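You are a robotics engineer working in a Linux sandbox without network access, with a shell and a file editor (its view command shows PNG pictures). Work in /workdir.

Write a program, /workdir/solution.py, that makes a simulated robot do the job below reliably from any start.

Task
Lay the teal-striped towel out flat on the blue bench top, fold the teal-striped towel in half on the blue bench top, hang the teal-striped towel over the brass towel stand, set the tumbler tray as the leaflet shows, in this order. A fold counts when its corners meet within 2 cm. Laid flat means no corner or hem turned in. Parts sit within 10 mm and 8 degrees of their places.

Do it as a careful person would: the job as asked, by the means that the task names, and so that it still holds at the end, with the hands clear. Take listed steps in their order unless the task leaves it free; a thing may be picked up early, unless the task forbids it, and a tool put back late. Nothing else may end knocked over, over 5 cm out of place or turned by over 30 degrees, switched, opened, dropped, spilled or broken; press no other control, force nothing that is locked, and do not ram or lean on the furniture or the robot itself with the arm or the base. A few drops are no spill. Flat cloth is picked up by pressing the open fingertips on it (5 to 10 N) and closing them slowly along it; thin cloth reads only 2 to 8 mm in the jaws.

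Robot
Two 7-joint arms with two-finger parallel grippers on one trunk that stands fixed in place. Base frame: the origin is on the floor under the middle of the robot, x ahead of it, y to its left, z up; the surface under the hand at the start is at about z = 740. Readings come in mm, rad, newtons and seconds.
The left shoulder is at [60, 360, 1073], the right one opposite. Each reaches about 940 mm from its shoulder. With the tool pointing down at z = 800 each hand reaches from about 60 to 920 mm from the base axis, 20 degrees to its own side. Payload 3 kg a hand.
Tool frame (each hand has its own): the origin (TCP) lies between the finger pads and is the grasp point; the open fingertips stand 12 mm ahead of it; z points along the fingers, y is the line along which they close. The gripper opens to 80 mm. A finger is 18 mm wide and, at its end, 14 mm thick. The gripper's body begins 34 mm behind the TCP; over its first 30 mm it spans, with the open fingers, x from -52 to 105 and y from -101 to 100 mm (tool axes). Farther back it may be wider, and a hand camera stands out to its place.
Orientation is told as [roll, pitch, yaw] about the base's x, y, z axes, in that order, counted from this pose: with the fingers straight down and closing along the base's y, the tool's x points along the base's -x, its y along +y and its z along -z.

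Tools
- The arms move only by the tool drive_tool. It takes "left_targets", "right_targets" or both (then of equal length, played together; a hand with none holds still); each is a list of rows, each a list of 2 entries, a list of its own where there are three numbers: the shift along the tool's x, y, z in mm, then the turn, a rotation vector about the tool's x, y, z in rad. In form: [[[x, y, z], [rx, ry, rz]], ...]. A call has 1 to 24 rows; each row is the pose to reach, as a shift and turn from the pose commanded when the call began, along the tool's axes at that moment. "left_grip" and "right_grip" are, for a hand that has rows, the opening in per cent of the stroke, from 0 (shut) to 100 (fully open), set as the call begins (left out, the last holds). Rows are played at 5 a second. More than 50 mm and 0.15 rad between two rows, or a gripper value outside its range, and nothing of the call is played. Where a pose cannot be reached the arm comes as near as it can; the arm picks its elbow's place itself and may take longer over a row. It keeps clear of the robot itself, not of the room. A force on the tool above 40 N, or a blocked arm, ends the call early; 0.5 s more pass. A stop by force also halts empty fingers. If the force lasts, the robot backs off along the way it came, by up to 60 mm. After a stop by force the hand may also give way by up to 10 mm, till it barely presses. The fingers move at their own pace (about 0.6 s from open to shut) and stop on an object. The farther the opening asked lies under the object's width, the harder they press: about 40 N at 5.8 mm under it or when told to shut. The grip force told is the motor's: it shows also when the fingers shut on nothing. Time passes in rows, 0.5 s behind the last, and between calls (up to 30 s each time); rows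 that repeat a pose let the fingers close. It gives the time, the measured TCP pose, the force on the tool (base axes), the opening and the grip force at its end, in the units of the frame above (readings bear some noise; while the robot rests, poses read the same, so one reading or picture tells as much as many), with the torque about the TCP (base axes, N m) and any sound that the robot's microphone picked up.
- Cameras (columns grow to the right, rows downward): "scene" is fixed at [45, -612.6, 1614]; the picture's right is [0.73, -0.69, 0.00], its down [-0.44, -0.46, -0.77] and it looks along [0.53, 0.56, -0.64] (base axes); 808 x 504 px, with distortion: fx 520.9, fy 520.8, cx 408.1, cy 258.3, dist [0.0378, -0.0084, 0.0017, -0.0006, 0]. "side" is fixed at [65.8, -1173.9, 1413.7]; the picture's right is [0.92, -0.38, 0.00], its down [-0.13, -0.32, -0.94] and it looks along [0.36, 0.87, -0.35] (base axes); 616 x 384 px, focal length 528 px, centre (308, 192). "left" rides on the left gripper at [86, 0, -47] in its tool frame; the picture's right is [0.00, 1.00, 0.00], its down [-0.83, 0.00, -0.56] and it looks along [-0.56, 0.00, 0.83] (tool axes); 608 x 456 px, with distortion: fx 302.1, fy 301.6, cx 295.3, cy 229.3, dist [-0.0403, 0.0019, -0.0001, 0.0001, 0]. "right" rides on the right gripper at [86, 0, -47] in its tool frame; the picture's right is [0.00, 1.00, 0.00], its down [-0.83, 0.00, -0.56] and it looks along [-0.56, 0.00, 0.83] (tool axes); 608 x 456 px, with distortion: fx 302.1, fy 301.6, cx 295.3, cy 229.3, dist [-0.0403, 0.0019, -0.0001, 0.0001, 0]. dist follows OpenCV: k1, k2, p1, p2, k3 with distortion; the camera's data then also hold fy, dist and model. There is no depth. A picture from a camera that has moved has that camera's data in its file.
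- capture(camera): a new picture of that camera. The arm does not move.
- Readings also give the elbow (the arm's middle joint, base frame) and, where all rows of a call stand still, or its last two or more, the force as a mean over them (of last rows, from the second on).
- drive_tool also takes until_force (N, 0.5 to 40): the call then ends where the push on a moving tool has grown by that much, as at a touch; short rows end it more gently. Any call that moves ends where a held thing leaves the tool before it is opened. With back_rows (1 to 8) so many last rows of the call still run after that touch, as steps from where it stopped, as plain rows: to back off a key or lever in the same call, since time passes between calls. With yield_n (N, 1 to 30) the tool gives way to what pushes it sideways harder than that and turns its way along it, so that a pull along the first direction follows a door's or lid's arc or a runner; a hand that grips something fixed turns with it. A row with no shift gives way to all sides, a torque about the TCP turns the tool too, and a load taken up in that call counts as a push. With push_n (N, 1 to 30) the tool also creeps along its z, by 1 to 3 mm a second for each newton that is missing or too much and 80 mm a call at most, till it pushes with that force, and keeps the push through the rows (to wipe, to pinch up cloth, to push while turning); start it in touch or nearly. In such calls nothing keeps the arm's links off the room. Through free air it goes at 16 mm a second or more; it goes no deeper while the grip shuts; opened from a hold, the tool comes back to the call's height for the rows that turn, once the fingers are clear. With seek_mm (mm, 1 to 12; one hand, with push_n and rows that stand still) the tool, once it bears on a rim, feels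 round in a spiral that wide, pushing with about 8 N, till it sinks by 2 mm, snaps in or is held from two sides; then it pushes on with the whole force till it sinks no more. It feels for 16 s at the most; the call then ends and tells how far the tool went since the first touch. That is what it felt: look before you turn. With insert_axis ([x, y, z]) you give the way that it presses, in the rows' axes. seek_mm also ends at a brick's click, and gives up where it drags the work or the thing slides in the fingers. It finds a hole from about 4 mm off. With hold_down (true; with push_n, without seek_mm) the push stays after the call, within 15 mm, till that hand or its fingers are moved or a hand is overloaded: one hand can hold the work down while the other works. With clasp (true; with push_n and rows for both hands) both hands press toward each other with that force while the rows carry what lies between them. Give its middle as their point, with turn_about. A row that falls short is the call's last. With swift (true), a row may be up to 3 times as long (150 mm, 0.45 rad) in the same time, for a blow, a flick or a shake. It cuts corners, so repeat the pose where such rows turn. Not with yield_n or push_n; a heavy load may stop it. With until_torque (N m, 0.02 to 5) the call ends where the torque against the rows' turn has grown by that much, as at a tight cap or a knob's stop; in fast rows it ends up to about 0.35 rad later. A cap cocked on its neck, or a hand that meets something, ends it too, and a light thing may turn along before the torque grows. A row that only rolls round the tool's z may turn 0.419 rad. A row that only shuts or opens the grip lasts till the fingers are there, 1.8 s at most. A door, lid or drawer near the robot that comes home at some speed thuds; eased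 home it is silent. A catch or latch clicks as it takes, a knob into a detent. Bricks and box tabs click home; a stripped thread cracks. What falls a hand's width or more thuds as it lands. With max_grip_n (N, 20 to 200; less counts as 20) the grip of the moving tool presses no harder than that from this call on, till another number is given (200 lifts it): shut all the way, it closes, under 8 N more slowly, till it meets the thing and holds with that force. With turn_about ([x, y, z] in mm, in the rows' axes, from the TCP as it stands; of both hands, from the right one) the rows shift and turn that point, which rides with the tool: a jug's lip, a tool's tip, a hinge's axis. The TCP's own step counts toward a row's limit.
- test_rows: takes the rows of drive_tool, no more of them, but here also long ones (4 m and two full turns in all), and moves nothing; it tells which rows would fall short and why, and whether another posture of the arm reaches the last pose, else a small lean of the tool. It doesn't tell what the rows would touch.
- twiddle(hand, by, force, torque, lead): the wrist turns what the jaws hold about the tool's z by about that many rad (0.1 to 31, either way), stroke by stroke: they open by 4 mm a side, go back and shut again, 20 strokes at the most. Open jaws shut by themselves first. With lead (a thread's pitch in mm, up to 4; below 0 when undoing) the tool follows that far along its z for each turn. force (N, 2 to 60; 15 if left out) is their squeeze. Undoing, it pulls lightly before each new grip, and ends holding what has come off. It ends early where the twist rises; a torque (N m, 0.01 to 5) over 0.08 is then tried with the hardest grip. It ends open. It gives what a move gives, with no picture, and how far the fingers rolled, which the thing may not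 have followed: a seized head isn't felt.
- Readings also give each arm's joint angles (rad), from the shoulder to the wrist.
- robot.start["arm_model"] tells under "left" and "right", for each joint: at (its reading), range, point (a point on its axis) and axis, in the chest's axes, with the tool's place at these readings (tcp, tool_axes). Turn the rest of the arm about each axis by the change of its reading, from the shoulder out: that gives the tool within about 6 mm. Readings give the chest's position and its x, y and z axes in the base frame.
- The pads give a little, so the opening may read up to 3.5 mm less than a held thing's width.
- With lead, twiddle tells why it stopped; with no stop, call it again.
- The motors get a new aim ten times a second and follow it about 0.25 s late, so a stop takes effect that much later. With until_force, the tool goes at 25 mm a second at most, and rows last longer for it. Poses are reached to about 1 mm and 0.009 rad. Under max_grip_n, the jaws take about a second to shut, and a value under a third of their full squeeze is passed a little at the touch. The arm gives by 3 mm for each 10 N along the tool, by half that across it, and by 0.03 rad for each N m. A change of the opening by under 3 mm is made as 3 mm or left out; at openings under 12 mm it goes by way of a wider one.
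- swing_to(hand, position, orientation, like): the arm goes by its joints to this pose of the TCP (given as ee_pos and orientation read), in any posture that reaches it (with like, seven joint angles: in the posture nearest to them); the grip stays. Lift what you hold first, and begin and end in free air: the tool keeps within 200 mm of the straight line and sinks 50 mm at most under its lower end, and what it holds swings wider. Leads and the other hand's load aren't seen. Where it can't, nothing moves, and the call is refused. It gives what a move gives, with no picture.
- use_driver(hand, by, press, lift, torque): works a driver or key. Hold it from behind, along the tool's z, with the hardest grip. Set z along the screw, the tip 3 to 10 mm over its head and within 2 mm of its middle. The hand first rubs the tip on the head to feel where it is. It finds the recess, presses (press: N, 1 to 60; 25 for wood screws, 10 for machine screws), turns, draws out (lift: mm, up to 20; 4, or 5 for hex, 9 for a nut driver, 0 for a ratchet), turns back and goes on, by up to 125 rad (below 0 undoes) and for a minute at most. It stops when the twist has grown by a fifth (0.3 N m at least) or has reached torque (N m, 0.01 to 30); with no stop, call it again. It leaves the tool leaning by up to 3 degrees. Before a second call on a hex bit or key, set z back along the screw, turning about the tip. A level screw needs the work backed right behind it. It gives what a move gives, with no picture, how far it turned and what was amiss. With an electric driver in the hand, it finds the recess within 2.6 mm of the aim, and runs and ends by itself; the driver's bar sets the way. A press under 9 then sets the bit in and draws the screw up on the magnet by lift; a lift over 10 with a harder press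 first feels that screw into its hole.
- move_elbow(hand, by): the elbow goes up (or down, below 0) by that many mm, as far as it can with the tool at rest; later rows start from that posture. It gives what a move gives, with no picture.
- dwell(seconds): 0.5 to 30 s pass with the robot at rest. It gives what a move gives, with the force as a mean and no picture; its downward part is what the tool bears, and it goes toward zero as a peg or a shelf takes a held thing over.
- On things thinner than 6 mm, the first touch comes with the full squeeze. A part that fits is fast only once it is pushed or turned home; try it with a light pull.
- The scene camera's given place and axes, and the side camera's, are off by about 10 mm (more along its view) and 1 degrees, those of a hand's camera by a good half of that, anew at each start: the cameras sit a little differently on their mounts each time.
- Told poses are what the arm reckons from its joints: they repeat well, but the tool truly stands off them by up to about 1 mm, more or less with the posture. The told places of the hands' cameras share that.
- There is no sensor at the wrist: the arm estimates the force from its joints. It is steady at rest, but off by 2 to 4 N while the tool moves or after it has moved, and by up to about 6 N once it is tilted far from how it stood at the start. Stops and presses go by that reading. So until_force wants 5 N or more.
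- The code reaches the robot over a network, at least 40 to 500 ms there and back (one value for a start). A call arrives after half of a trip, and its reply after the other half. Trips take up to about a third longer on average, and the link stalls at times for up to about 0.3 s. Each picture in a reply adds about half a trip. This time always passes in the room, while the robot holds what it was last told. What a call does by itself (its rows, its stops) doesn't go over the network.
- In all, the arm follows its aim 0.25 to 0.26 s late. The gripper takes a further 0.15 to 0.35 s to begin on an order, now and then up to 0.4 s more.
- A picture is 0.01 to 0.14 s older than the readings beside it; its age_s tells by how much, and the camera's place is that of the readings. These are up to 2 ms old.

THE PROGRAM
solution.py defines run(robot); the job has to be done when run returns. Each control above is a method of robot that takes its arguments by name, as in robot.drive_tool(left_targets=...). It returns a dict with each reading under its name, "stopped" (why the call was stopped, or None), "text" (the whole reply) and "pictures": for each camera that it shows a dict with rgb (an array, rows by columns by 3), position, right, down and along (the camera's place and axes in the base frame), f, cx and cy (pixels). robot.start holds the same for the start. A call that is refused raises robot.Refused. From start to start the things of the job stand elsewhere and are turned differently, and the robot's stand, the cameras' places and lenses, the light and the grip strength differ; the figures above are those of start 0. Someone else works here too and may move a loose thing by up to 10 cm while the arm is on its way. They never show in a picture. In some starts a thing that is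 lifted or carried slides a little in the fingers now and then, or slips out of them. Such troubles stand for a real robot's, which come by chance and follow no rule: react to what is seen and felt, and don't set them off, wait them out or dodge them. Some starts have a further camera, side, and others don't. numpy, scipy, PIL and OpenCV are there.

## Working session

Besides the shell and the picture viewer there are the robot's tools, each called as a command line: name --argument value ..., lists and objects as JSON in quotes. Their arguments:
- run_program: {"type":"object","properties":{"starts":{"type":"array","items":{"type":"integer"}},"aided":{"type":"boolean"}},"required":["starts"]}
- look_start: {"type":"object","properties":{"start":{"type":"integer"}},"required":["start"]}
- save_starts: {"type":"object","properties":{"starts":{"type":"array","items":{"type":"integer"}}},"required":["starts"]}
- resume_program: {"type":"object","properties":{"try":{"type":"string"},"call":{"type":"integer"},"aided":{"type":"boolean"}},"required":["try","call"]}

Start 0 reads:
time_s: 0.0
left_ee_pos: [634.1, 133.1, 1169.3]
left_orientation: [0.0, 0.0, 0.002]
left_contact_force: [0.0, 0.0, 0.0]
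left_torque: [0.0, 0.0, 0.0]
left_width: 80.0
left_gripper_force: 0.1
left_joint angles: [0.286, 0.176, 0.099, 1.59, -0.017, 1.375, 0.389]
left_elbow: [187.9, 314.0, 1369.8]
right_ee_pos: [490.9, -316.5, 1203.0]
right_orientation: [0.0, 0.0, 0.0]
right_contact_force: [0.0, 0.0, 0.0]
right_torque: [0.0, 0.0, 0.0]
right_width: 80.0
right_gripper_force: 0.0
right_joint angles: [0.007, -0.403, 0.077, 2.149, 0.03, 1.395, 0.073]
right_elbow: [12.1, -354.1, 1395.9]
chest position: [0.1, 0.1, 1072.9]
chest axes: [[1.0, 0.0, 0.0], [0.0, 1.0, 0.0], [0.0, 0.0, 1.0]]
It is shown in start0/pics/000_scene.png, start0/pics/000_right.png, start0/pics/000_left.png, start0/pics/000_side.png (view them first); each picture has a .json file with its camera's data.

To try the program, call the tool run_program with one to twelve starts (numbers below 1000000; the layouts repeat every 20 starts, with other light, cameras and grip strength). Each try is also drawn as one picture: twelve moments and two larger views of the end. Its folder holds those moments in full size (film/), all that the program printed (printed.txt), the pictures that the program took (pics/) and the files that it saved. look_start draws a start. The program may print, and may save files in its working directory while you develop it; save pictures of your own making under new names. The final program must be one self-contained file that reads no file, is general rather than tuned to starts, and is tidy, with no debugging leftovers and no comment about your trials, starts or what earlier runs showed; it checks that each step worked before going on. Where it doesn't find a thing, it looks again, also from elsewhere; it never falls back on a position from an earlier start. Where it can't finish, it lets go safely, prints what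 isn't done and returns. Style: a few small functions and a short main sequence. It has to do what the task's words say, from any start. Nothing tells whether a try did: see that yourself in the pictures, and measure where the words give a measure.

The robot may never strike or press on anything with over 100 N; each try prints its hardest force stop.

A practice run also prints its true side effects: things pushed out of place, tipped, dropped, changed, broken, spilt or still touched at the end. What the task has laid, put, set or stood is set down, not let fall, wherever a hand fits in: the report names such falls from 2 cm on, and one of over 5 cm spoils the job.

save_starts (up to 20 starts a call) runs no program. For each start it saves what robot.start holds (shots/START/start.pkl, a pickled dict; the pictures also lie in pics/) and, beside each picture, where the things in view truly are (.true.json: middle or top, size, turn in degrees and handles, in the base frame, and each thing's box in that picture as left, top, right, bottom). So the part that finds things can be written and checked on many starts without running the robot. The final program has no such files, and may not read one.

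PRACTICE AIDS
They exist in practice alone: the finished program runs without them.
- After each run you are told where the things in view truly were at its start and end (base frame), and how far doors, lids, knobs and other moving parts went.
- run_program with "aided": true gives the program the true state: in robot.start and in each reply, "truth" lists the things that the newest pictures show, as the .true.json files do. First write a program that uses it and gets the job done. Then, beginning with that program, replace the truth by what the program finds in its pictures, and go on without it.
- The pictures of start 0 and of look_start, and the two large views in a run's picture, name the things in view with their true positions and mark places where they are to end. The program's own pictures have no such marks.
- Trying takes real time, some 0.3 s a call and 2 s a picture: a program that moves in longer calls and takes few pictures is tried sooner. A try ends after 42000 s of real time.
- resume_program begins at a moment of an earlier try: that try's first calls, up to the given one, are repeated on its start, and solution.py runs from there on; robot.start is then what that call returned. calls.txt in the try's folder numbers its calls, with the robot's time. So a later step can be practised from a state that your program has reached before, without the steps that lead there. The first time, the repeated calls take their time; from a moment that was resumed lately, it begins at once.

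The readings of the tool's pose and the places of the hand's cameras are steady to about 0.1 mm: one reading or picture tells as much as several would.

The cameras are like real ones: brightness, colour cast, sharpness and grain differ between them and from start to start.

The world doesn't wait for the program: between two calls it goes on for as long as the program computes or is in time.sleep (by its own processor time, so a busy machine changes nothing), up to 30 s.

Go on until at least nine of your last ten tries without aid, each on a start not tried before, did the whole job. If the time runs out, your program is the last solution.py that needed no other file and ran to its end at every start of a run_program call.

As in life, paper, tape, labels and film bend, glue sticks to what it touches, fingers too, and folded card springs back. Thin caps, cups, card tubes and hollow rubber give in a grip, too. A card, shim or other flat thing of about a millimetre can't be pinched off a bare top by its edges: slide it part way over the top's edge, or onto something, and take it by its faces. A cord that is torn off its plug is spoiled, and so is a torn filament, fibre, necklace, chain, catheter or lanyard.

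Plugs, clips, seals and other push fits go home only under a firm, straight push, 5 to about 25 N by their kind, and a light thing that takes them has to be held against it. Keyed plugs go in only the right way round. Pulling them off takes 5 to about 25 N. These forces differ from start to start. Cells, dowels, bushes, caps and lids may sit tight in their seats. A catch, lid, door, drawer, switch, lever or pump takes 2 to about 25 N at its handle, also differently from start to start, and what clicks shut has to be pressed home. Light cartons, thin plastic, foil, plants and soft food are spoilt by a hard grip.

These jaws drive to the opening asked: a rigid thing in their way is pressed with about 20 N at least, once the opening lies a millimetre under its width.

```bash
cd /workdir; ls -laR . | head -50; cat start0/pics/*.json; nproc; free -g; python3 -V; pip list 2>/dev/null
```

```text
.:
total 16
drwxr-xr-x  4 agent agent 4096 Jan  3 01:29 .
drwxr-xr-x 22 root  root  4096 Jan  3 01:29 ..
drwxr-xr-x  2 agent agent 4096 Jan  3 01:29 pics
drwxr-xr-x  3 agent agent 4096 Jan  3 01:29 start0

./pics:
total 8
drwxr-xr-x 2 agent agent 4096 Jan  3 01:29 .
drwxr-xr-x 4 agent agent 4096 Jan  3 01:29 ..

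./start0:
total 12
drwxr-xr-x 3 agent agent 4096 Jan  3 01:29 .
drwxr-xr-x 4 agent agent 4096 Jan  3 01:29 ..
drwxr-xr-x 2 agent agent 4096 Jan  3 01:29 pics

./start0/pics:
total 1420
drwxr-xr-x 2 agent agent   4096 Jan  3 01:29 .
drwxr-xr-x 3 agent agent   4096 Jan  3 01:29 ..
-rw-r--r-- 1 agent agent    274 Jan  1  1970 000_left.json
-rw-r--r-- 1 agent agent 354698 Jan  1  1970 000_left.png
-rw-r--r-- 1 agent agent    272 Jan  1  1970 000_right.json
-rw-r--r-- 1 agent agent 311107 Jan  1  1970 000_right.png
-rw-r--r-- 1 agent agent    275 Jan  1  1970 000_scene.json
-rw-r--r-- 1 agent agent 478580 Jan  1  1970 000_scene.png
-rw-r--r-- 1 agent agent    196 Jan  1  1970 000_side.json
-rw-r--r-- 1 agent agent 279860 Jan  1  1970 000_side.png
{"position": [547.6, 132.8, 1216.9], "right": [0.0006, 1.0, -0.0001], "down": [0.8257, -0.0004, 0.5641], "along": [0.5641, -0.0004, -0.8257], "f": 302.1, "cx": 295.3, "cy": 229.3, "fy": 301.6, "dist": [-0.0403, 0.0019, -0.0001, 0.0001, 0], "model": "radial", "age_s": 0.112}{"position": [405.0, -317.6, 1249.9], "right": [0.0023, 1.0, 0.0002], "down": [0.8262, -0.0019, 0.5634], "along": [0.5634, -0.0011, -0.8262], "f": 302.1, "cx": 295.3, "cy": 229.3, "fy": 301.6, "dist": [-0.0403, 0.0019, -0.0001, 0.0001, 0], "model": "radial", "age_s": 0.1}{"position": [45.0, -612.6, 1614.0], "right": [0.7253, -0.6884, 0.0], "down": [-0.4395, -0.4631, -0.7697], "along": [0.5298, 0.5583, -0.6384], "f": 520.9, "cx": 408.1, "cy": 258.3, "fy": 520.8, "dist": [0.0378, -0.0084, 0.0017, -0.0006, 0], "model": "radial", "age_s": 0.113}{"position": [65.8, -1173.9, 1413.7], "right": [0.9241, -0.382, 0.0], "down": [-0.1328, -0.3212, -0.9376], "along": [0.3582, 0.8665, -0.3476], "f": 527.5, "cx": 308.0, "cy": 192.0, "age_s": 0.118}2
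               total        used        free      shared  buff/cache   available
Mem:               3           0           3           0           0           3
Swap:              0           0           0
Python 3.13.15
```

View /workdir/start0/pics/000_scene.png

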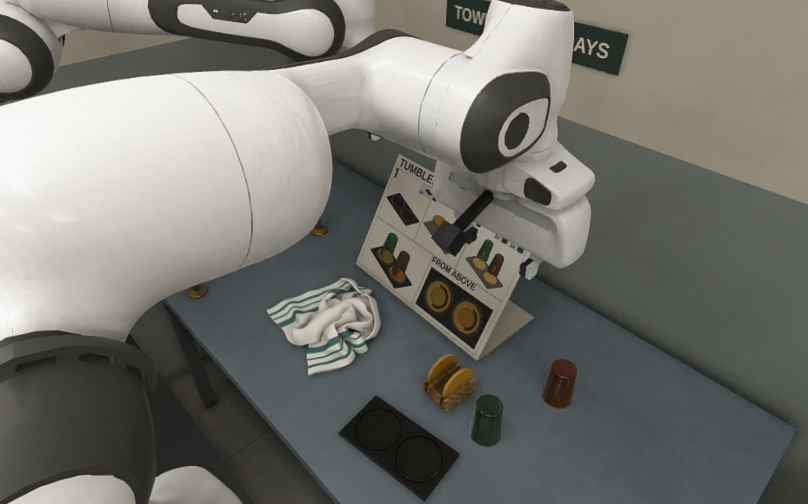

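View /workdir/start0/pics/000_right.png

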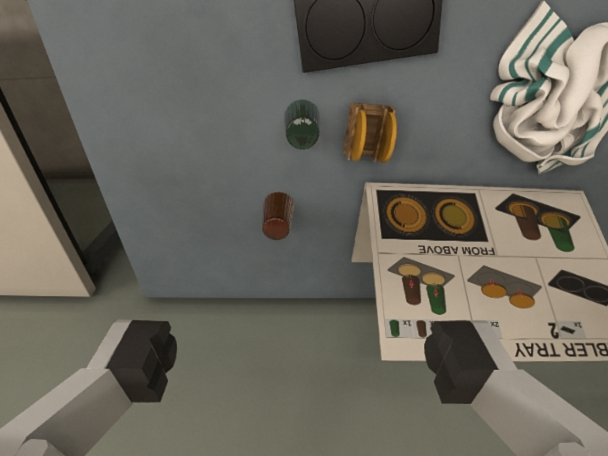

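View /workdir/start0/pics/000_left.png

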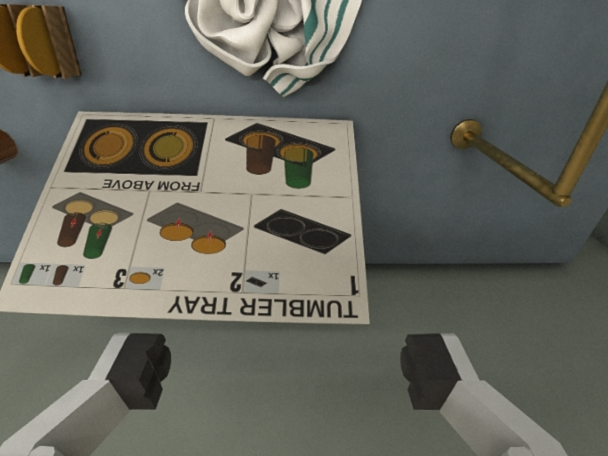

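View /workdir/start0/pics/000_side.png

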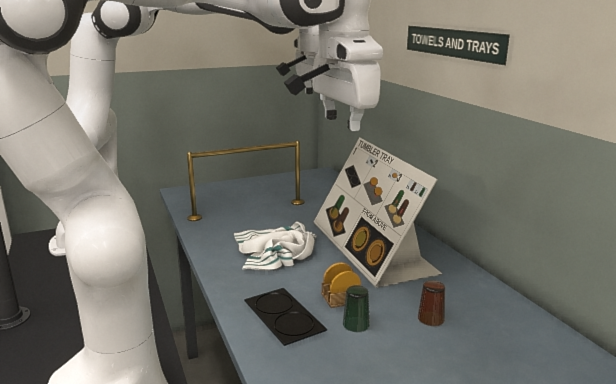

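save_starts --starts '[0,1,2,3,4,5,6,7,8,9,10,11,12,13,14,15,16,17,18,19]'

```text
shots/0: start.pkl, 
shots/1: start.pkl, 
shots/2: start.pkl, 
shots/3: start.pkl, pics/000_scene.true.json, pics/000_right.true.json, pics/000_left.true.json, pics/000_side.true.json
shots/4: start.pkl, 
shots/5: start.pkl, 
shots/6: start.pkl, 
shots/7: start.pkl, 
shots/8: start.pkl, 
shots/9: start.pkl, 
shots/10: start.pkl, 
shots/11: start.pkl, 
shots/12: start.pkl, 
shots/13: start.pkl, 
shots/14: start.pkl, 
shots/15: start.pkl, 
shots/16: start.pkl, 
shots/17: start.pkl, 
shots/18: start.pkl, 
shots/19: start.pkl, 
```

look_start --start 0

```text
time_s: 0.0
left_ee_pos: [634.1, 133.1, 1169.3]
left_orientation: [0.0, 0.0, 0.002]
left_contact_force: [0.0, 0.0, 0.0]
left_torque: [0.0, 0.0, 0.0]
left_width: 80.0
left_gripper_force: 0.1
left_joint angles: [0.286, 0.176, 0.099, 1.59, -0.017, 1.375, 0.389]
left_elbow: [187.9, 314.0, 1369.8]
right_ee_pos: [490.9, -316.5, 1203.0]
right_orientation: [0.0, 0.0, 0.0]
right_contact_force: [0.0, 0.0, 0.0]
right_torque: [0.0, 0.0, 0.0]
right_width: 80.0
right_gripper_force: 0.0
right_joint angles: [0.007, -0.403, 0.077, 2.149, 0.03, 1.395, 0.073]
right_elbow: [12.1, -354.1, 1395.9]
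chest position: [0.1, 0.1, 1072.9]
chest axes: [[1.0, 0.0, 0.0], [0.0, 1.0, 0.0], [0.0, 0.0, 1.0]]
pictures: runs/002_start0/pics/000_scene.png, runs/002_start0/pics/000_right.png, runs/002_start0/pics/000_left.png, runs/002_start0/pics/000_side.png
```

```bash
cd /workdir; ls -R shots/0 shots/3 shots/1 runs; for f in shots/3/pics/*.true.json; do echo $f; cat $f; echo; done; python3 -c "
import pickle
d=pickle.load(open('shots/0/start.pkl','rb'))
for k,v in d.items():
    if k!='pictures': print(k,v)
    else:
        for c,p in v.items(): print(c,{a:(b if a!='rgb' else b.shape) for a,b in p.items()})
"
```

```text
runs:
002_start0

runs/002_start0:
pics

runs/002_start0/pics:
000_left.json
000_left.png
000_right.json
000_right.png
000_scene.json
000_scene.png
000_side.json
000_side.png

shots/0:
pics
start.pkl

shots/0/pics:
000_left.json
000_left.png
000_right.json
000_right.png
000_scene.json
000_scene.png
000_side.json
000_side.png

shots/1:
pics
start.pkl

shots/1/pics:
000_left.json
000_left.png
000_right.json
000_right.png
000_scene.json
000_scene.png
000_side.json
000_side.png

shots/3:
pics
start.pkl

shots/3/pics:
000_left.json
000_left.png
000_left.true.json
000_right.json
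000_right.png
000_right.true.json
000_scene.json
000_scene.png
000_scene.true.json
000_side.json
000_side.png
000_side.true.json
shots/3/pics/000_left.true.json
{"time_s": 0.0, "things": [{"name": "teal-striped towel", "centre": [614.0, 87.0, 760.0], "corners": [[731.0, 123.0, 745.0], [536.0, 245.0, 744.0], [484.0, 23.0, 743.0], [686.0, 7.0, 764.0]], "top_z": 800.0, "own_corners": [[484.0, 23.0, 743.0], [598.0, 62.0, 743.0], [721.0, 75.0, 762.0], [536.0, 245.0, 744.0]], "lies_open": 0.33, "box": [206, 12, 398, 195]}, {"name": "blue bench top", "top": [815.0, 20.0, 740.0], "size": [1420.0, 680.0], "yaw": -90.0}, {"name": "tumbler tray", "centre": [548.0, -314.0, 744.0], "size": [200.0, 106.0, 9.0], "yaw": 85.0, "tilt": 0, "foot_top_z": [740.0, 749.0], "box": [-26, 26, 87, 119]}, {"name": "round mat", "centre": [838.0, -199.0, 784.0], "size": [76.0, 76.0, 6.0], "yaw": -18.0, "tilt": 90, "foot_top_z": [744.0, 824.0], "box": [118, 228, 135, 269]}, {"name": "tooth glass", "centre": [678.0, -288.0, 783.0], "size": [59.0, 58.0, 85.0], "yaw": -87.0, "tilt": 180, "foot_top_z": [740.0, 825.0], "box": [7, 140, 79, 192]}, {"name": "round mat", "centre": [824.0, -241.0, 784.0], "size": [76.0, 76.0, 6.0], "yaw": -18.0, "tilt": 90, "foot_top_z": [744.0, 824.0], "box": [92, 222, 111, 264]}, {"name": "tooth glass", "centre": [719.0, -385.0, 783.0], "size": [59.0, 58.0, 85.0], "yaw": -122.0, "tilt": 180, "foot_top_z": [740.0, 825.0], "box": [-28, 165, 36, 217]}]}
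shots/3/pics/000_right.true.json
{"time_s": 0.0, "things": [{"name": "teal-striped towel", "centre": [614.0, 87.0, 760.0], "corners": [[731.0, 123.0, 745.0], [536.0, 245.0, 744.0], [484.0, 23.0, 743.0], [686.0, 7.0, 764.0]], "top_z": 800.0, "own_corners": [[484.0, 23.0, 743.0], [598.0, 62.0, 743.0], [721.0, 75.0, 762.0], [536.0, 245.0, 744.0]], "lies_open": 0.33, "box": [440, 57, 609, 209]}, {"name": "blue bench top", "top": [815.0, 20.0, 740.0], "size": [1420.0, 680.0], "yaw": -90.0}, {"name": "tumbler tray", "centre": [548.0, -314.0, 744.0], "size": [200.0, 106.0, 9.0], "yaw": 85.0, "tilt": 0, "foot_top_z": [740.0, 749.0], "box": [206, 57, 338, 138]}, {"name": "round mat", "centre": [838.0, -199.0, 784.0], "size": [76.0, 76.0, 6.0], "yaw": -18.0, "tilt": 90, "foot_top_z": [744.0, 824.0], "box": [324, 238, 341, 275]}, {"name": "tooth glass", "centre": [678.0, -288.0, 783.0], "size": [59.0, 58.0, 85.0], "yaw": -87.0, "tilt": 180, "foot_top_z": [740.0, 825.0], "box": [271, 158, 303, 207]}, {"name": "round mat", "centre": [824.0, -241.0, 784.0], "size": [76.0, 76.0, 6.0], "yaw": -18.0, "tilt": 90, "foot_top_z": [744.0, 824.0], "box": [304, 232, 319, 269]}, {"name": "tooth glass", "centre": [719.0, -385.0, 783.0], "size": [59.0, 58.0, 85.0], "yaw": -122.0, "tilt": 180, "foot_top_z": [740.0, 825.0], "box": [216, 179, 253, 228]}]}
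shots/3/pics/000_scene.true.json
{"time_s": 0.0, "things": [{"name": "teal-striped towel", "centre": [614.0, 87.0, 760.0], "corners": [[731.0, 123.0, 745.0], [536.0, 245.0, 744.0], [484.0, 23.0, 743.0], [686.0, 7.0, 764.0]], "top_z": 800.0, "own_corners": [[484.0, 23.0, 743.0], [598.0, 62.0, 743.0], [721.0, 75.0, 762.0], [536.0, 245.0, 744.0]], "lies_open": 0.33, "box": [294, 217, 389, 287]}, {"name": "blue bench top", "top": [815.0, 20.0, 740.0], "size": [1420.0, 680.0], "yaw": -90.0}, {"name": "tumbler tray", "centre": [548.0, -314.0, 744.0], "size": [200.0, 106.0, 9.0], "yaw": 85.0, "tilt": 0, "foot_top_z": [740.0, 749.0], "box": [379, 321, 461, 400]}, {"name": "round mat", "centre": [838.0, -199.0, 784.0], "size": [76.0, 76.0, 6.0], "yaw": -18.0, "tilt": 90, "foot_top_z": [744.0, 824.0], "box": [465, 255, 492, 273]}, {"name": "tooth glass", "centre": [678.0, -288.0, 783.0], "size": [59.0, 58.0, 85.0], "yaw": -87.0, "tilt": 180, "foot_top_z": [740.0, 825.0], "box": [442, 298, 465, 336]}, {"name": "round mat", "centre": [824.0, -241.0, 784.0], "size": [76.0, 76.0, 6.0], "yaw": -18.0, "tilt": 90, "foot_top_z": [744.0, 824.0], "box": [472, 267, 499, 285]}, {"name": "tooth glass", "centre": [719.0, -385.0, 783.0], "size": [59.0, 58.0, 85.0], "yaw": -122.0, "tilt": 180, "foot_top_z": [740.0, 825.0], "box": [479, 315, 505, 353]}]}
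shots/3/pics/000_side.true.json
{"time_s": 0.0, "things": [{"name": "teal-striped towel", "centre": [614.0, 87.0, 760.0], "corners": [[731.0, 123.0, 745.0], [536.0, 245.0, 744.0], [484.0, 23.0, 743.0], [686.0, 7.0, 764.0]], "top_z": 800.0, "own_corners": [[484.0, 23.0, 743.0], [598.0, 62.0, 743.0], [721.0, 75.0, 762.0], [536.0, 245.0, 744.0]], "lies_open": 0.33, "box": [219, 193, 307, 248]}, {"name": "blue bench top", "top": [815.0, 20.0, 740.0], "size": [1420.0, 680.0], "yaw": -90.0}, {"name": "tumbler tray", "centre": [548.0, -314.0, 744.0], "size": [200.0, 106.0, 9.0], "yaw": 85.0, "tilt": 0, "foot_top_z": [740.0, 749.0], "box": [282, 286, 380, 377]}, {"name": "round mat", "centre": [838.0, -199.0, 784.0], "size": [76.0, 76.0, 6.0], "yaw": -18.0, "tilt": 90, "foot_top_z": [744.0, 824.0], "box": [385, 222, 414, 243]}, {"name": "tooth glass", "centre": [678.0, -288.0, 783.0], "size": [59.0, 58.0, 85.0], "yaw": -87.0, "tilt": 180, "foot_top_z": [740.0, 825.0], "box": [357, 257, 386, 305]}, {"name": "round mat", "centre": [824.0, -241.0, 784.0], "size": [76.0, 76.0, 6.0], "yaw": -18.0, "tilt": 90, "foot_top_z": [744.0, 824.0], "box": [392, 232, 423, 253]}, {"name": "tooth glass", "centre": [719.0, -385.0, 783.0], "size": [59.0, 58.0, 85.0], "yaw": -122.0, "tilt": 180, "foot_top_z": [740.0, 825.0], "box": [403, 276, 437, 327]}]}
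stopped None
text time_s: 0.0
left_ee_pos: [634.1, 133.1, 1169.3]
left_orientation: [0.0, 0.0, 0.002]
left_contact_force: [0.0, 0.0, 0.0]
left_torque: [0.0, 0.0, 0.0]
left_width: 80.0
left_gripper_force: 0.1
left_joint angles: [0.286, 0.176, 0.099, 1.59, -0.017, 1.375, 0.389]
left_elbow: [187.9, 314.0, 1369.8]
right_ee_pos: [490.9, -316.5, 1203.0]
right_orientation: [0.0, 0.0, 0.0]
right_contact_force: [0.0, 0.0, 0.0]
right_torque: [0.0, 0.0, 0.0]
right_width: 80.0
right_gripper_force: 0.0
right_joint angles: [0.007, -0.403, 0.077, 2.149, 0.03, 1.395, 0.073]
right_elbow: [12.1, -354.1, 1395.9]
chest position: [0.1, 0.1, 1072.9]
chest axes: [[1.0, 0.0, 0.0], [0.0, 1.0, 0.0], [0.0, 0.0, 1.0]]
time_s 0.0
left_ee_pos [634.1, 133.1, 1169.3]
left_orientation [0.0, 0.0, 0.002]
left_contact_force [0.0, 0.0, 0.0]
left_torque [0.0, 0.0, 0.0]
left_width 80.0
left_gripper_force 0.1
left_joint angles [0.286, 0.176, 0.099, 1.59, -0.017, 1.375, 0.389]
left_elbow [187.9, 314.0, 1369.8]
right_ee_pos [490.9, -316.5, 1203.0]
right_orientation [0.0, 0.0, 0.0]
right_contact_force [0.0, 0.0, 0.0]
right_torque [0.0, 0.0, 0.0]
right_width 80.0
right_gripper_force 0.0
right_joint angles [0.007, -0.403, 0.077, 2.149, 0.03, 1.395, 0.073]
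right_elbow [12.1, -354.1, 1395.9]
chest position [0.1, 0.1, 1072.9]
chest axes [[1.0, 0.0, 0.0], [0.0, 1.0, 0.0], [0.0, 0.0, 1.0]]
scene {'position': array([  45. , -612.6, 1614. ]), 'right': array([ 0.7253, -0.6884,  0.    ]), 'down': array([-0.4395, -0.4631, -0.7697]), 'along': array([ 0.5298,  0.5583, -0.6384]), 'f': 520.9, 'cx': 408.1, 'cy': 258.3, 'fy': 520.8, 'dist': array([ 0.0378, -0.0084,  0.0017, -0.0006,  0.    ]), 'model': 'radial', 'age_s': 0.113, 'rgb': (504, 808, 3)}
right {'position': array([ 405. , -317.6, 1249.9]), 'right': array([2.3e-03, 1.0e+00, 2.0e-04]), 'down': array([ 0.8262, -0.0019,  0.5634]), 'along': array([ 0.5634, -0.0011, -0.8262]), 'f': 302.1, 'cx': 295.3, 'cy': 229.3, 'fy': 301.6, 'dist': array([-0.0403,  0.0019, -0.0001,  0.0001,  0.    ]), 'model': 'radial', 'age_s': 0.1, 'rgb': (456, 608, 3)}
left {'position': array([ 547.6,  132.8, 1216.9]), 'right': array([ 6.e-04,  1.e+00, -1.e-04]), 'down': array([ 8.257e-01, -4.000e-04,  5.641e-01]), 'along': array([ 5.641e-01, -4.000e-04, -8.257e-01]), 'f': 302.1, 'cx': 295.3, 'cy': 229.3, 'fy': 301.6, 'dist': array([-0.0403,  0.0019, -0.0001,  0.0001,  0.    ]), 'model': 'radial', 'age_s': 0.112, 'rgb': (456, 608, 3)}
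side {'position': array([   65.8, -1173.9,  1413.7]), 'right': array([ 0.9241, -0.382 ,  0.    ]), 'down': array([-0.1328, -0.3212, -0.9376]), 'along': array([ 0.3582,  0.8665, -0.3476]), 'f': 527.5, 'cx': 308.0, 'cy': 192.0, 'age_s': 0.118, 'rgb': (384, 616, 3)}
arm_model {'left': {'at': [0.28623, 0.1761, 0.09983, 1.59017, -0.01745, 1.37584, 0.38938], 'range': [[-2.86234, 2.86234], [-1.72788, 1.72788], [-2.86234, 2.86234], [0.10472, 3.03687], [-2.86234, 2.86234], [-0.57596, 3.12414], [-3.64774, 2.07694]], 'point': [[60.0, 360.0, 0.0], [60.0, 360.0, 0.0], [113.1, 344.4, 311.1], [188.3, 313.7, 296.7], [552.4, 166.5, 303.4], [552.4, 166.5, 303.4], [633.9, 133.2, 196.4]], 'axis': [[0.0, 0.0, -1.0], [0.2823, 0.9593, 0.0], [-0.1681, 0.0495, -0.9845], [0.375, 0.9269, -0.0175], [-0.9082, 0.3711, 0.1934], [0.3782, 0.9257, -0.0004], [-0.0002, 0.0005, 1.0]], 'slides': [False, False, False, False, False, False, False], 'tcp': [633.9, 133.1, 96.4], 'tool_axes': [[-1.0, -0.0016, -0.0002], [-0.0016, 1.0, -0.0005], [0.0002, -0.0005, -1.0]]}, 'right': {'at': [0.00733, -0.40247, 0.07732, 2.1485, 0.03019, 1.39504, 0.07348], 'range': [[-2.86234, 2.86234], [-1.72788, 1.72788], [-2.86234, 2.86234], [0.10472, 3.03687], [-2.86234, 2.86234], [-0.57596, 3.12414], [-3.64774, 2.07694]], 'point': [[60.0, -360.0, 0.0], [60.0, -360.0, 0.0], [-63.8, -360.9, 290.8], [11.9, -354.0, 323.0], [403.2, -322.8, 336.8], [403.2, -322.8, 336.8], [490.9, -316.4, 229.8]], 'axis': [[0.0, 0.0, 1.0], [-0.0073, 1.0, 0.0], [-0.3916, -0.0028, 0.9201], [-0.0783, 0.9965, -0.0303], [0.9819, 0.0718, -0.1753], [-0.0731, 0.9973, -0.0004], [-0.0005, -0.0005, -1.0]], 'slides': [False, False, False, False, False, False, False], 'tcp': [490.8, -316.5, 129.8], 'tool_axes': [[-1.0, 0.0004, 0.0005], [0.0004, 1.0, -0.0005], [-0.0005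, -0.0005, -1.0]]}}
```

View /workdir/runs/002_start0/pics/000_scene.png

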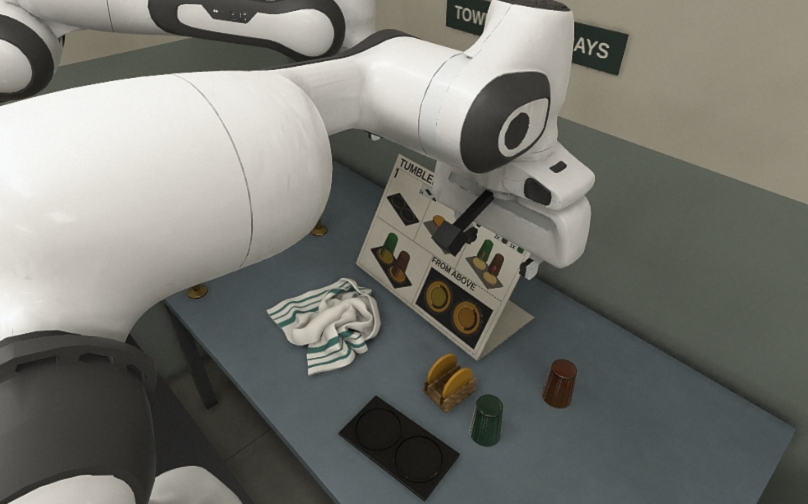

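View /workdir/runs/002_start0/pics/000_side.png

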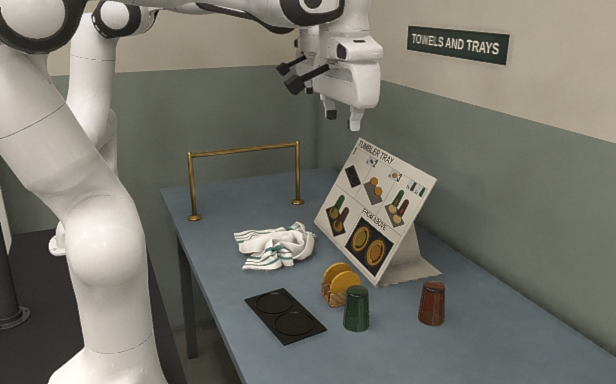

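```bash
cd /workdir; mkdir -p tmp; cat > montage.py <<'E'
import pickle,sys,numpy as np,cv2
def load(i): return pickle.load(open(f'shots/{i}/start.pkl','rb'))
for k in range(5):
    rows=[]
    for i in range(4*k,4*k+4):
        d=load(i); P=d['pictures']
        ims=[]
        for c in ['scene','side','right','left']:
            if c in P:
                im=P[c]['rgb']
                if c in('left','right'): im=im[::-1,::-1]
                im=cv2.resize(np.ascontiguousarray(im),(500,340),interpolation=cv2.INTER_AREA)
            else: im=np.zeros((340,500,3),np.uint8)
            cv2.putText(im,f'{i} {c}',(5,20),0,0.7,(255,0,0),2)
            ims.append(im)
        rows.append(np.hstack(ims))
        print(i,list(P),d['left_ee_pos'],d['right_ee_pos'],d['left_orientation'],d['right_orientation'],d['chest position'],P['scene']['position'],P['scene']['rgb'].shape,P['left']['rgb'].shape,P['left']['f'])
    cv2.imwrite(f'tmp/m{k}.png',np.vstack(rows)[...,::-1])
E
python3 montage.py
```

```text
0 ['scene', 'right', 'left', 'side'] [634.1, 133.1, 1169.3] [490.9, -316.5, 1203.0] [0.0, 0.0, 0.002] [0.0, 0.0, 0.0] [0.1, 0.1, 1072.9] [  45.  -612.6 1614. ] (504, 808, 3) (456, 608, 3) 302.1
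1 ['scene', 'right', 'left', 'side'] [500.3, 197.3, 1223.9] [522.6, -306.4, 1174.4] [0.0, 0.0, 0.0] [0.0, 0.0, 0.0] [0.1, 0.0, 1072.9] [ 622.2  627.8 1671.8] (504, 808, 3) (456, 608, 3) 302.1
2 ['scene', 'right', 'left', 'side'] [569.4, 140.8, 1138.6] [434.0, -346.8, 1237.8] [0.0, 0.0, 0.0] [0.0, -0.006, -0.003] [0.1, -0.0, 1073.0] [  -19.7 -1086.4  1633.4] (504, 808, 3) (456, 608, 3) 302.1
3 ['scene', 'right', 'left', 'side'] [579.7, 116.6, 1170.2] [535.7, -275.3, 1211.0] [0.002, 0.002, 0.0] [0.004, 0.0, -0.002] [0.1, -0.0, 1073.0] [  -64.2 -1043.2  2133.8] (504, 808, 3) (456, 608, 3) 302.1
4 ['scene', 'right', 'left', 'side'] [647.4, 219.3, 1196.9] [592.3, -267.1, 1160.9] [0.002, 0.002, -0.002] [0.0, 0.0, 0.0] [0.0, 0.1, 1073.0] [ 764.  -552.9 1735.9] (504, 808, 3) (456, 608, 3) 302.1
5 ['scene', 'right', 'left', 'side'] [518.6, -51.1, 1185.9] [414.4, -401.3, 1243.6] [0.0, 0.0, 0.0] [0.0, 0.0, 0.0] [0.0, 0.1, 1073.0] [ -98.7 -789.1 1542.8] (504, 808, 3) (456, 608, 3) 302.1
6 ['scene', 'right', 'left', 'side'] [478.2, -83.9, 1152.9] [336.3, -414.2, 1234.0] [0.0, 0.0, 0.001] [0.0, 0.0, 0.0] [0.2, 0.1, 1073.2] [-120.3 -748.3 1674.7] (504, 808, 3) (456, 608, 3) 302.1
7 ['scene', 'right', 'left', 'side'] [623.5, 54.0, 1208.7] [492.8, -319.9, 1163.8] [0.0, 0.0, 0.0] [0.0, 0.002, 0.0] [0.1, 0.1, 1073.1] [ 157.4 -816.3 1530.4] (504, 808, 3) (456, 608, 3) 302.1
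8 ['scene', 'right', 'left', 'side'] [615.7, 71.5, 1201.5] [483.9, -364.8, 1190.0] [0.0, 0.0, 0.0] [0.002, 0.0, 0.002] [-0.1, -0.2, 1073.1] [ -10.4 -674.1 1688.6] (504, 808, 3) (456, 608, 3) 302.1
9 ['scene', 'right', 'left', 'side'] [593.1, 159.6, 1203.2] [592.6, -295.0, 1164.8] [0.0, 0.0, 0.0] [0.0, 0.0, 0.0] [0.1, 0.0, 1073.1] [  23.8 -766.8 1491.9] (504, 808, 3) (456, 608, 3) 302.1
10 ['scene', 'right', 'left', 'side'] [332.6, -46.3, 1180.2] [319.9, -491.2, 1183.5] [0.0, 0.0, 0.0] [0.0, 0.0, 0.0] [0.1, 0.1, 1073.0] [ -215.1 -1214.3  1635.4] (504, 808, 3) (456, 608, 3) 302.1
11 ['scene', 'right', 'left', 'side'] [617.7, 155.6, 1219.2] [620.9, -256.7, 1153.9] [0.0, 0.0, 0.0] [0.0, 0.0, 0.0] [0.1, -0.0, 1073.0] [ 331.5 -759.7 1514.7] (504, 808, 3) (456, 608, 3) 302.1
12 ['scene', 'right', 'left', 'side'] [515.3, 128.6, 1194.7] [456.7, -283.6, 1181.6] [0.0, 0.0, 0.0] [-0.002, 0.0, 0.0] [-0.1, 0.0, 1072.8] [-148.7 -878.  1794.9] (504, 808, 3) (456, 608, 3) 302.1
13 ['scene', 'right', 'left', 'side'] [526.7, 114.8, 1182.3] [558.6, -334.3, 1229.9] [0.0, 0.0, 0.0] [0.0, 0.0, 0.0] [-0.0, -0.0, 1073.0] [ 152.9  582.  1675.1] (504, 808, 3) (456, 608, 3) 302.1
14 ['scene', 'right', 'left', 'side'] [332.2, 50.6, 1153.9] [540.2, -352.2, 1141.6] [-0.002, 0.0, 0.0] [0.0, 0.0, 0.0] [0.1, 0.1, 1072.9] [ 924.5  527.9 1655.3] (504, 808, 3) (456, 608, 3) 302.1
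15 ['scene', 'right', 'left', 'side'] [478.7, 81.2, 1180.1] [451.2, -308.8, 1195.8] [0.0, 0.0, 0.0] [0.0, -0.004, -0.005] [-0.0, 0.1, 1073.0] [ -40.7 -777.5 1457.9] (504, 808, 3) (456, 608, 3) 302.1
16 ['scene', 'right', 'left', 'side'] [634.2, 198.4, 1215.4] [506.8, -410.3, 1224.2] [-0.002, 0.0, 0.0] [0.0, 0.0, 0.0] [-0.0, 0.2, 1072.8] [ 400.4  760.1 1596.1] (504, 808, 3) (456, 608, 3) 302.1
17 ['scene', 'right', 'left', 'side'] [493.6, 143.2, 1203.8] [515.7, -258.6, 1195.9] [0.0, 0.0, 0.0] [0.0, -0.002, -0.002] [0.1, -0.1, 1073.0] [  27.4  774.  1540.1] (504, 808, 3) (456, 608, 3) 302.1
18 ['scene', 'right', 'left', 'side'] [592.0, 177.8, 1200.0] [507.5, -276.2, 1190.7] [0.002, 0.0, 0.003] [-0.002, 0.0, -0.002] [0.1, 0.1, 1073.0] [ -66.7 -657.6 1500.1] (504, 808, 3) (456, 608, 3) 302.1
19 ['scene', 'right', 'left', 'side'] [485.3, 11.5, 1154.6] [474.0, -458.3, 1174.7] [0.0, 0.0, 0.0] [0.0, 0.0, 0.002] [-0.0, 0.1, 1073.0] [ 119.7  655.9 1506.4] (504, 808, 3) (456, 608, 3) 302.1
```

View /workdir/tmp/m0.png

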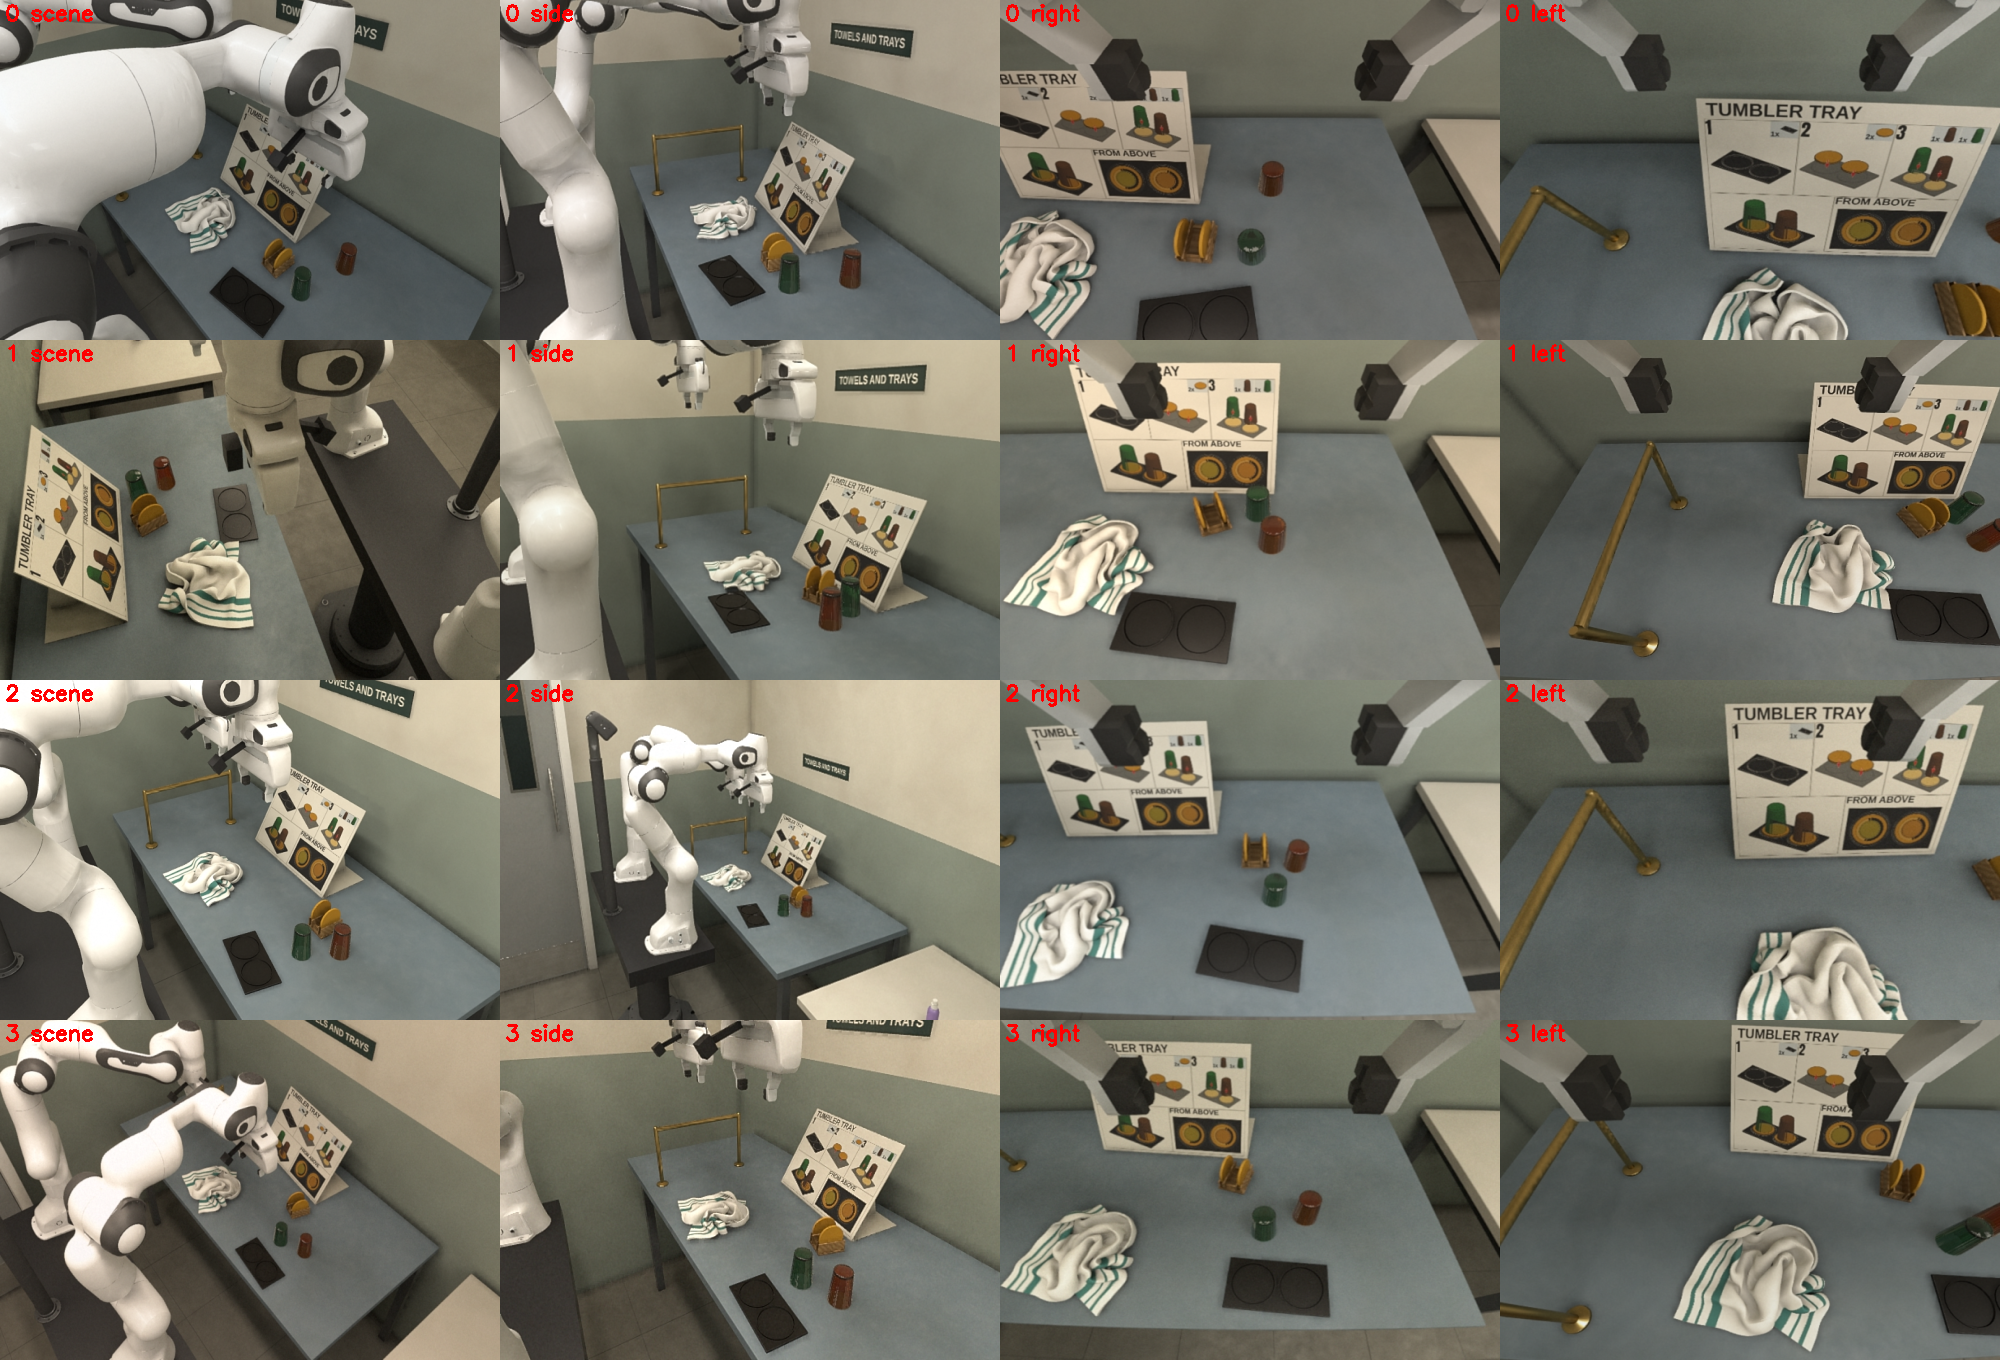

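```bash
cd /workdir; cat > lib0.py <<'E'
import pickle,numpy as np,cv2
def load(i): return pickle.load(open(f'/workdir/shots/{i}/start.pkl','rb'))
def project(p,X):
    X=np.asarray(X,float); d=X-np.asarray(p['position'])
    z=d@p['along']; x=d@p['right']/z; y=d@p['down']/z
    if 'dist' in p:
        k1,k2,p1,p2,k3=p['dist']; r2=x*x+y*y; s=1+k1*r2+k2*r2*r2+k3*r2**3
        x,y=x*s+2*p1*x*y+p2*(r2+2*x*x), y*s+p1*(r2+2*y*y)+2*p2*x*y
    return np.stack([p['cx']+p['f']*x,p['cy']+p.get('fy',p['f'])*y],-1),z
def ortho(p,z=740,x0=300,x1=1150,y0=-700,y1=750,res=2.0):
    xs=np.arange(x1,x0,-res); ys=np.arange(y1,y0,-res)
    X,Y=np.meshgrid(xs,ys,indexing='ij')
    uv,d=project(p,np.stack([X,Y,np.full_like(X,z)],-1))
    uv[d<=0]=-10
    return cv2.remap(p['rgb'],uv[...,0].astype('f4'),uv[...,1].astype('f4'),cv2.INTER_LINEAR)
E
python3 -c "
from lib0 import *
ims=[]
for i in range(20):
    P=load(i)['pictures']
    l=ortho(P['left'],res=3);r=ortho(P['right'],res=3)
    n=l.shape[1]//2
    im=r.copy(); m=(l.sum(-1)>0); m[:,n-20:]&=(r.sum(-1)==0)[:,n-20:]; im[m]=l[m]
    for y in range(-600,800,200): cv2.line(im,(int((750-y)/3),0),(int((750-y)/3),6),(255,255,0))
    for x in range(400,1200,200): cv2.line(im,(0,int((1150-x)/3)),(6,int((1150-x)/3)),(255,255,0))
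    cv2.putText(im,str(i),(5,20),0,0.7,(255,0,0),2); ims.append(im)
cv2.imwrite('tmp/o.png',np.vstack([np.hstack(ims[k*4:k*4+4]) for k in range(5)])[...,::-1])
"
```

```text
(no output)
```

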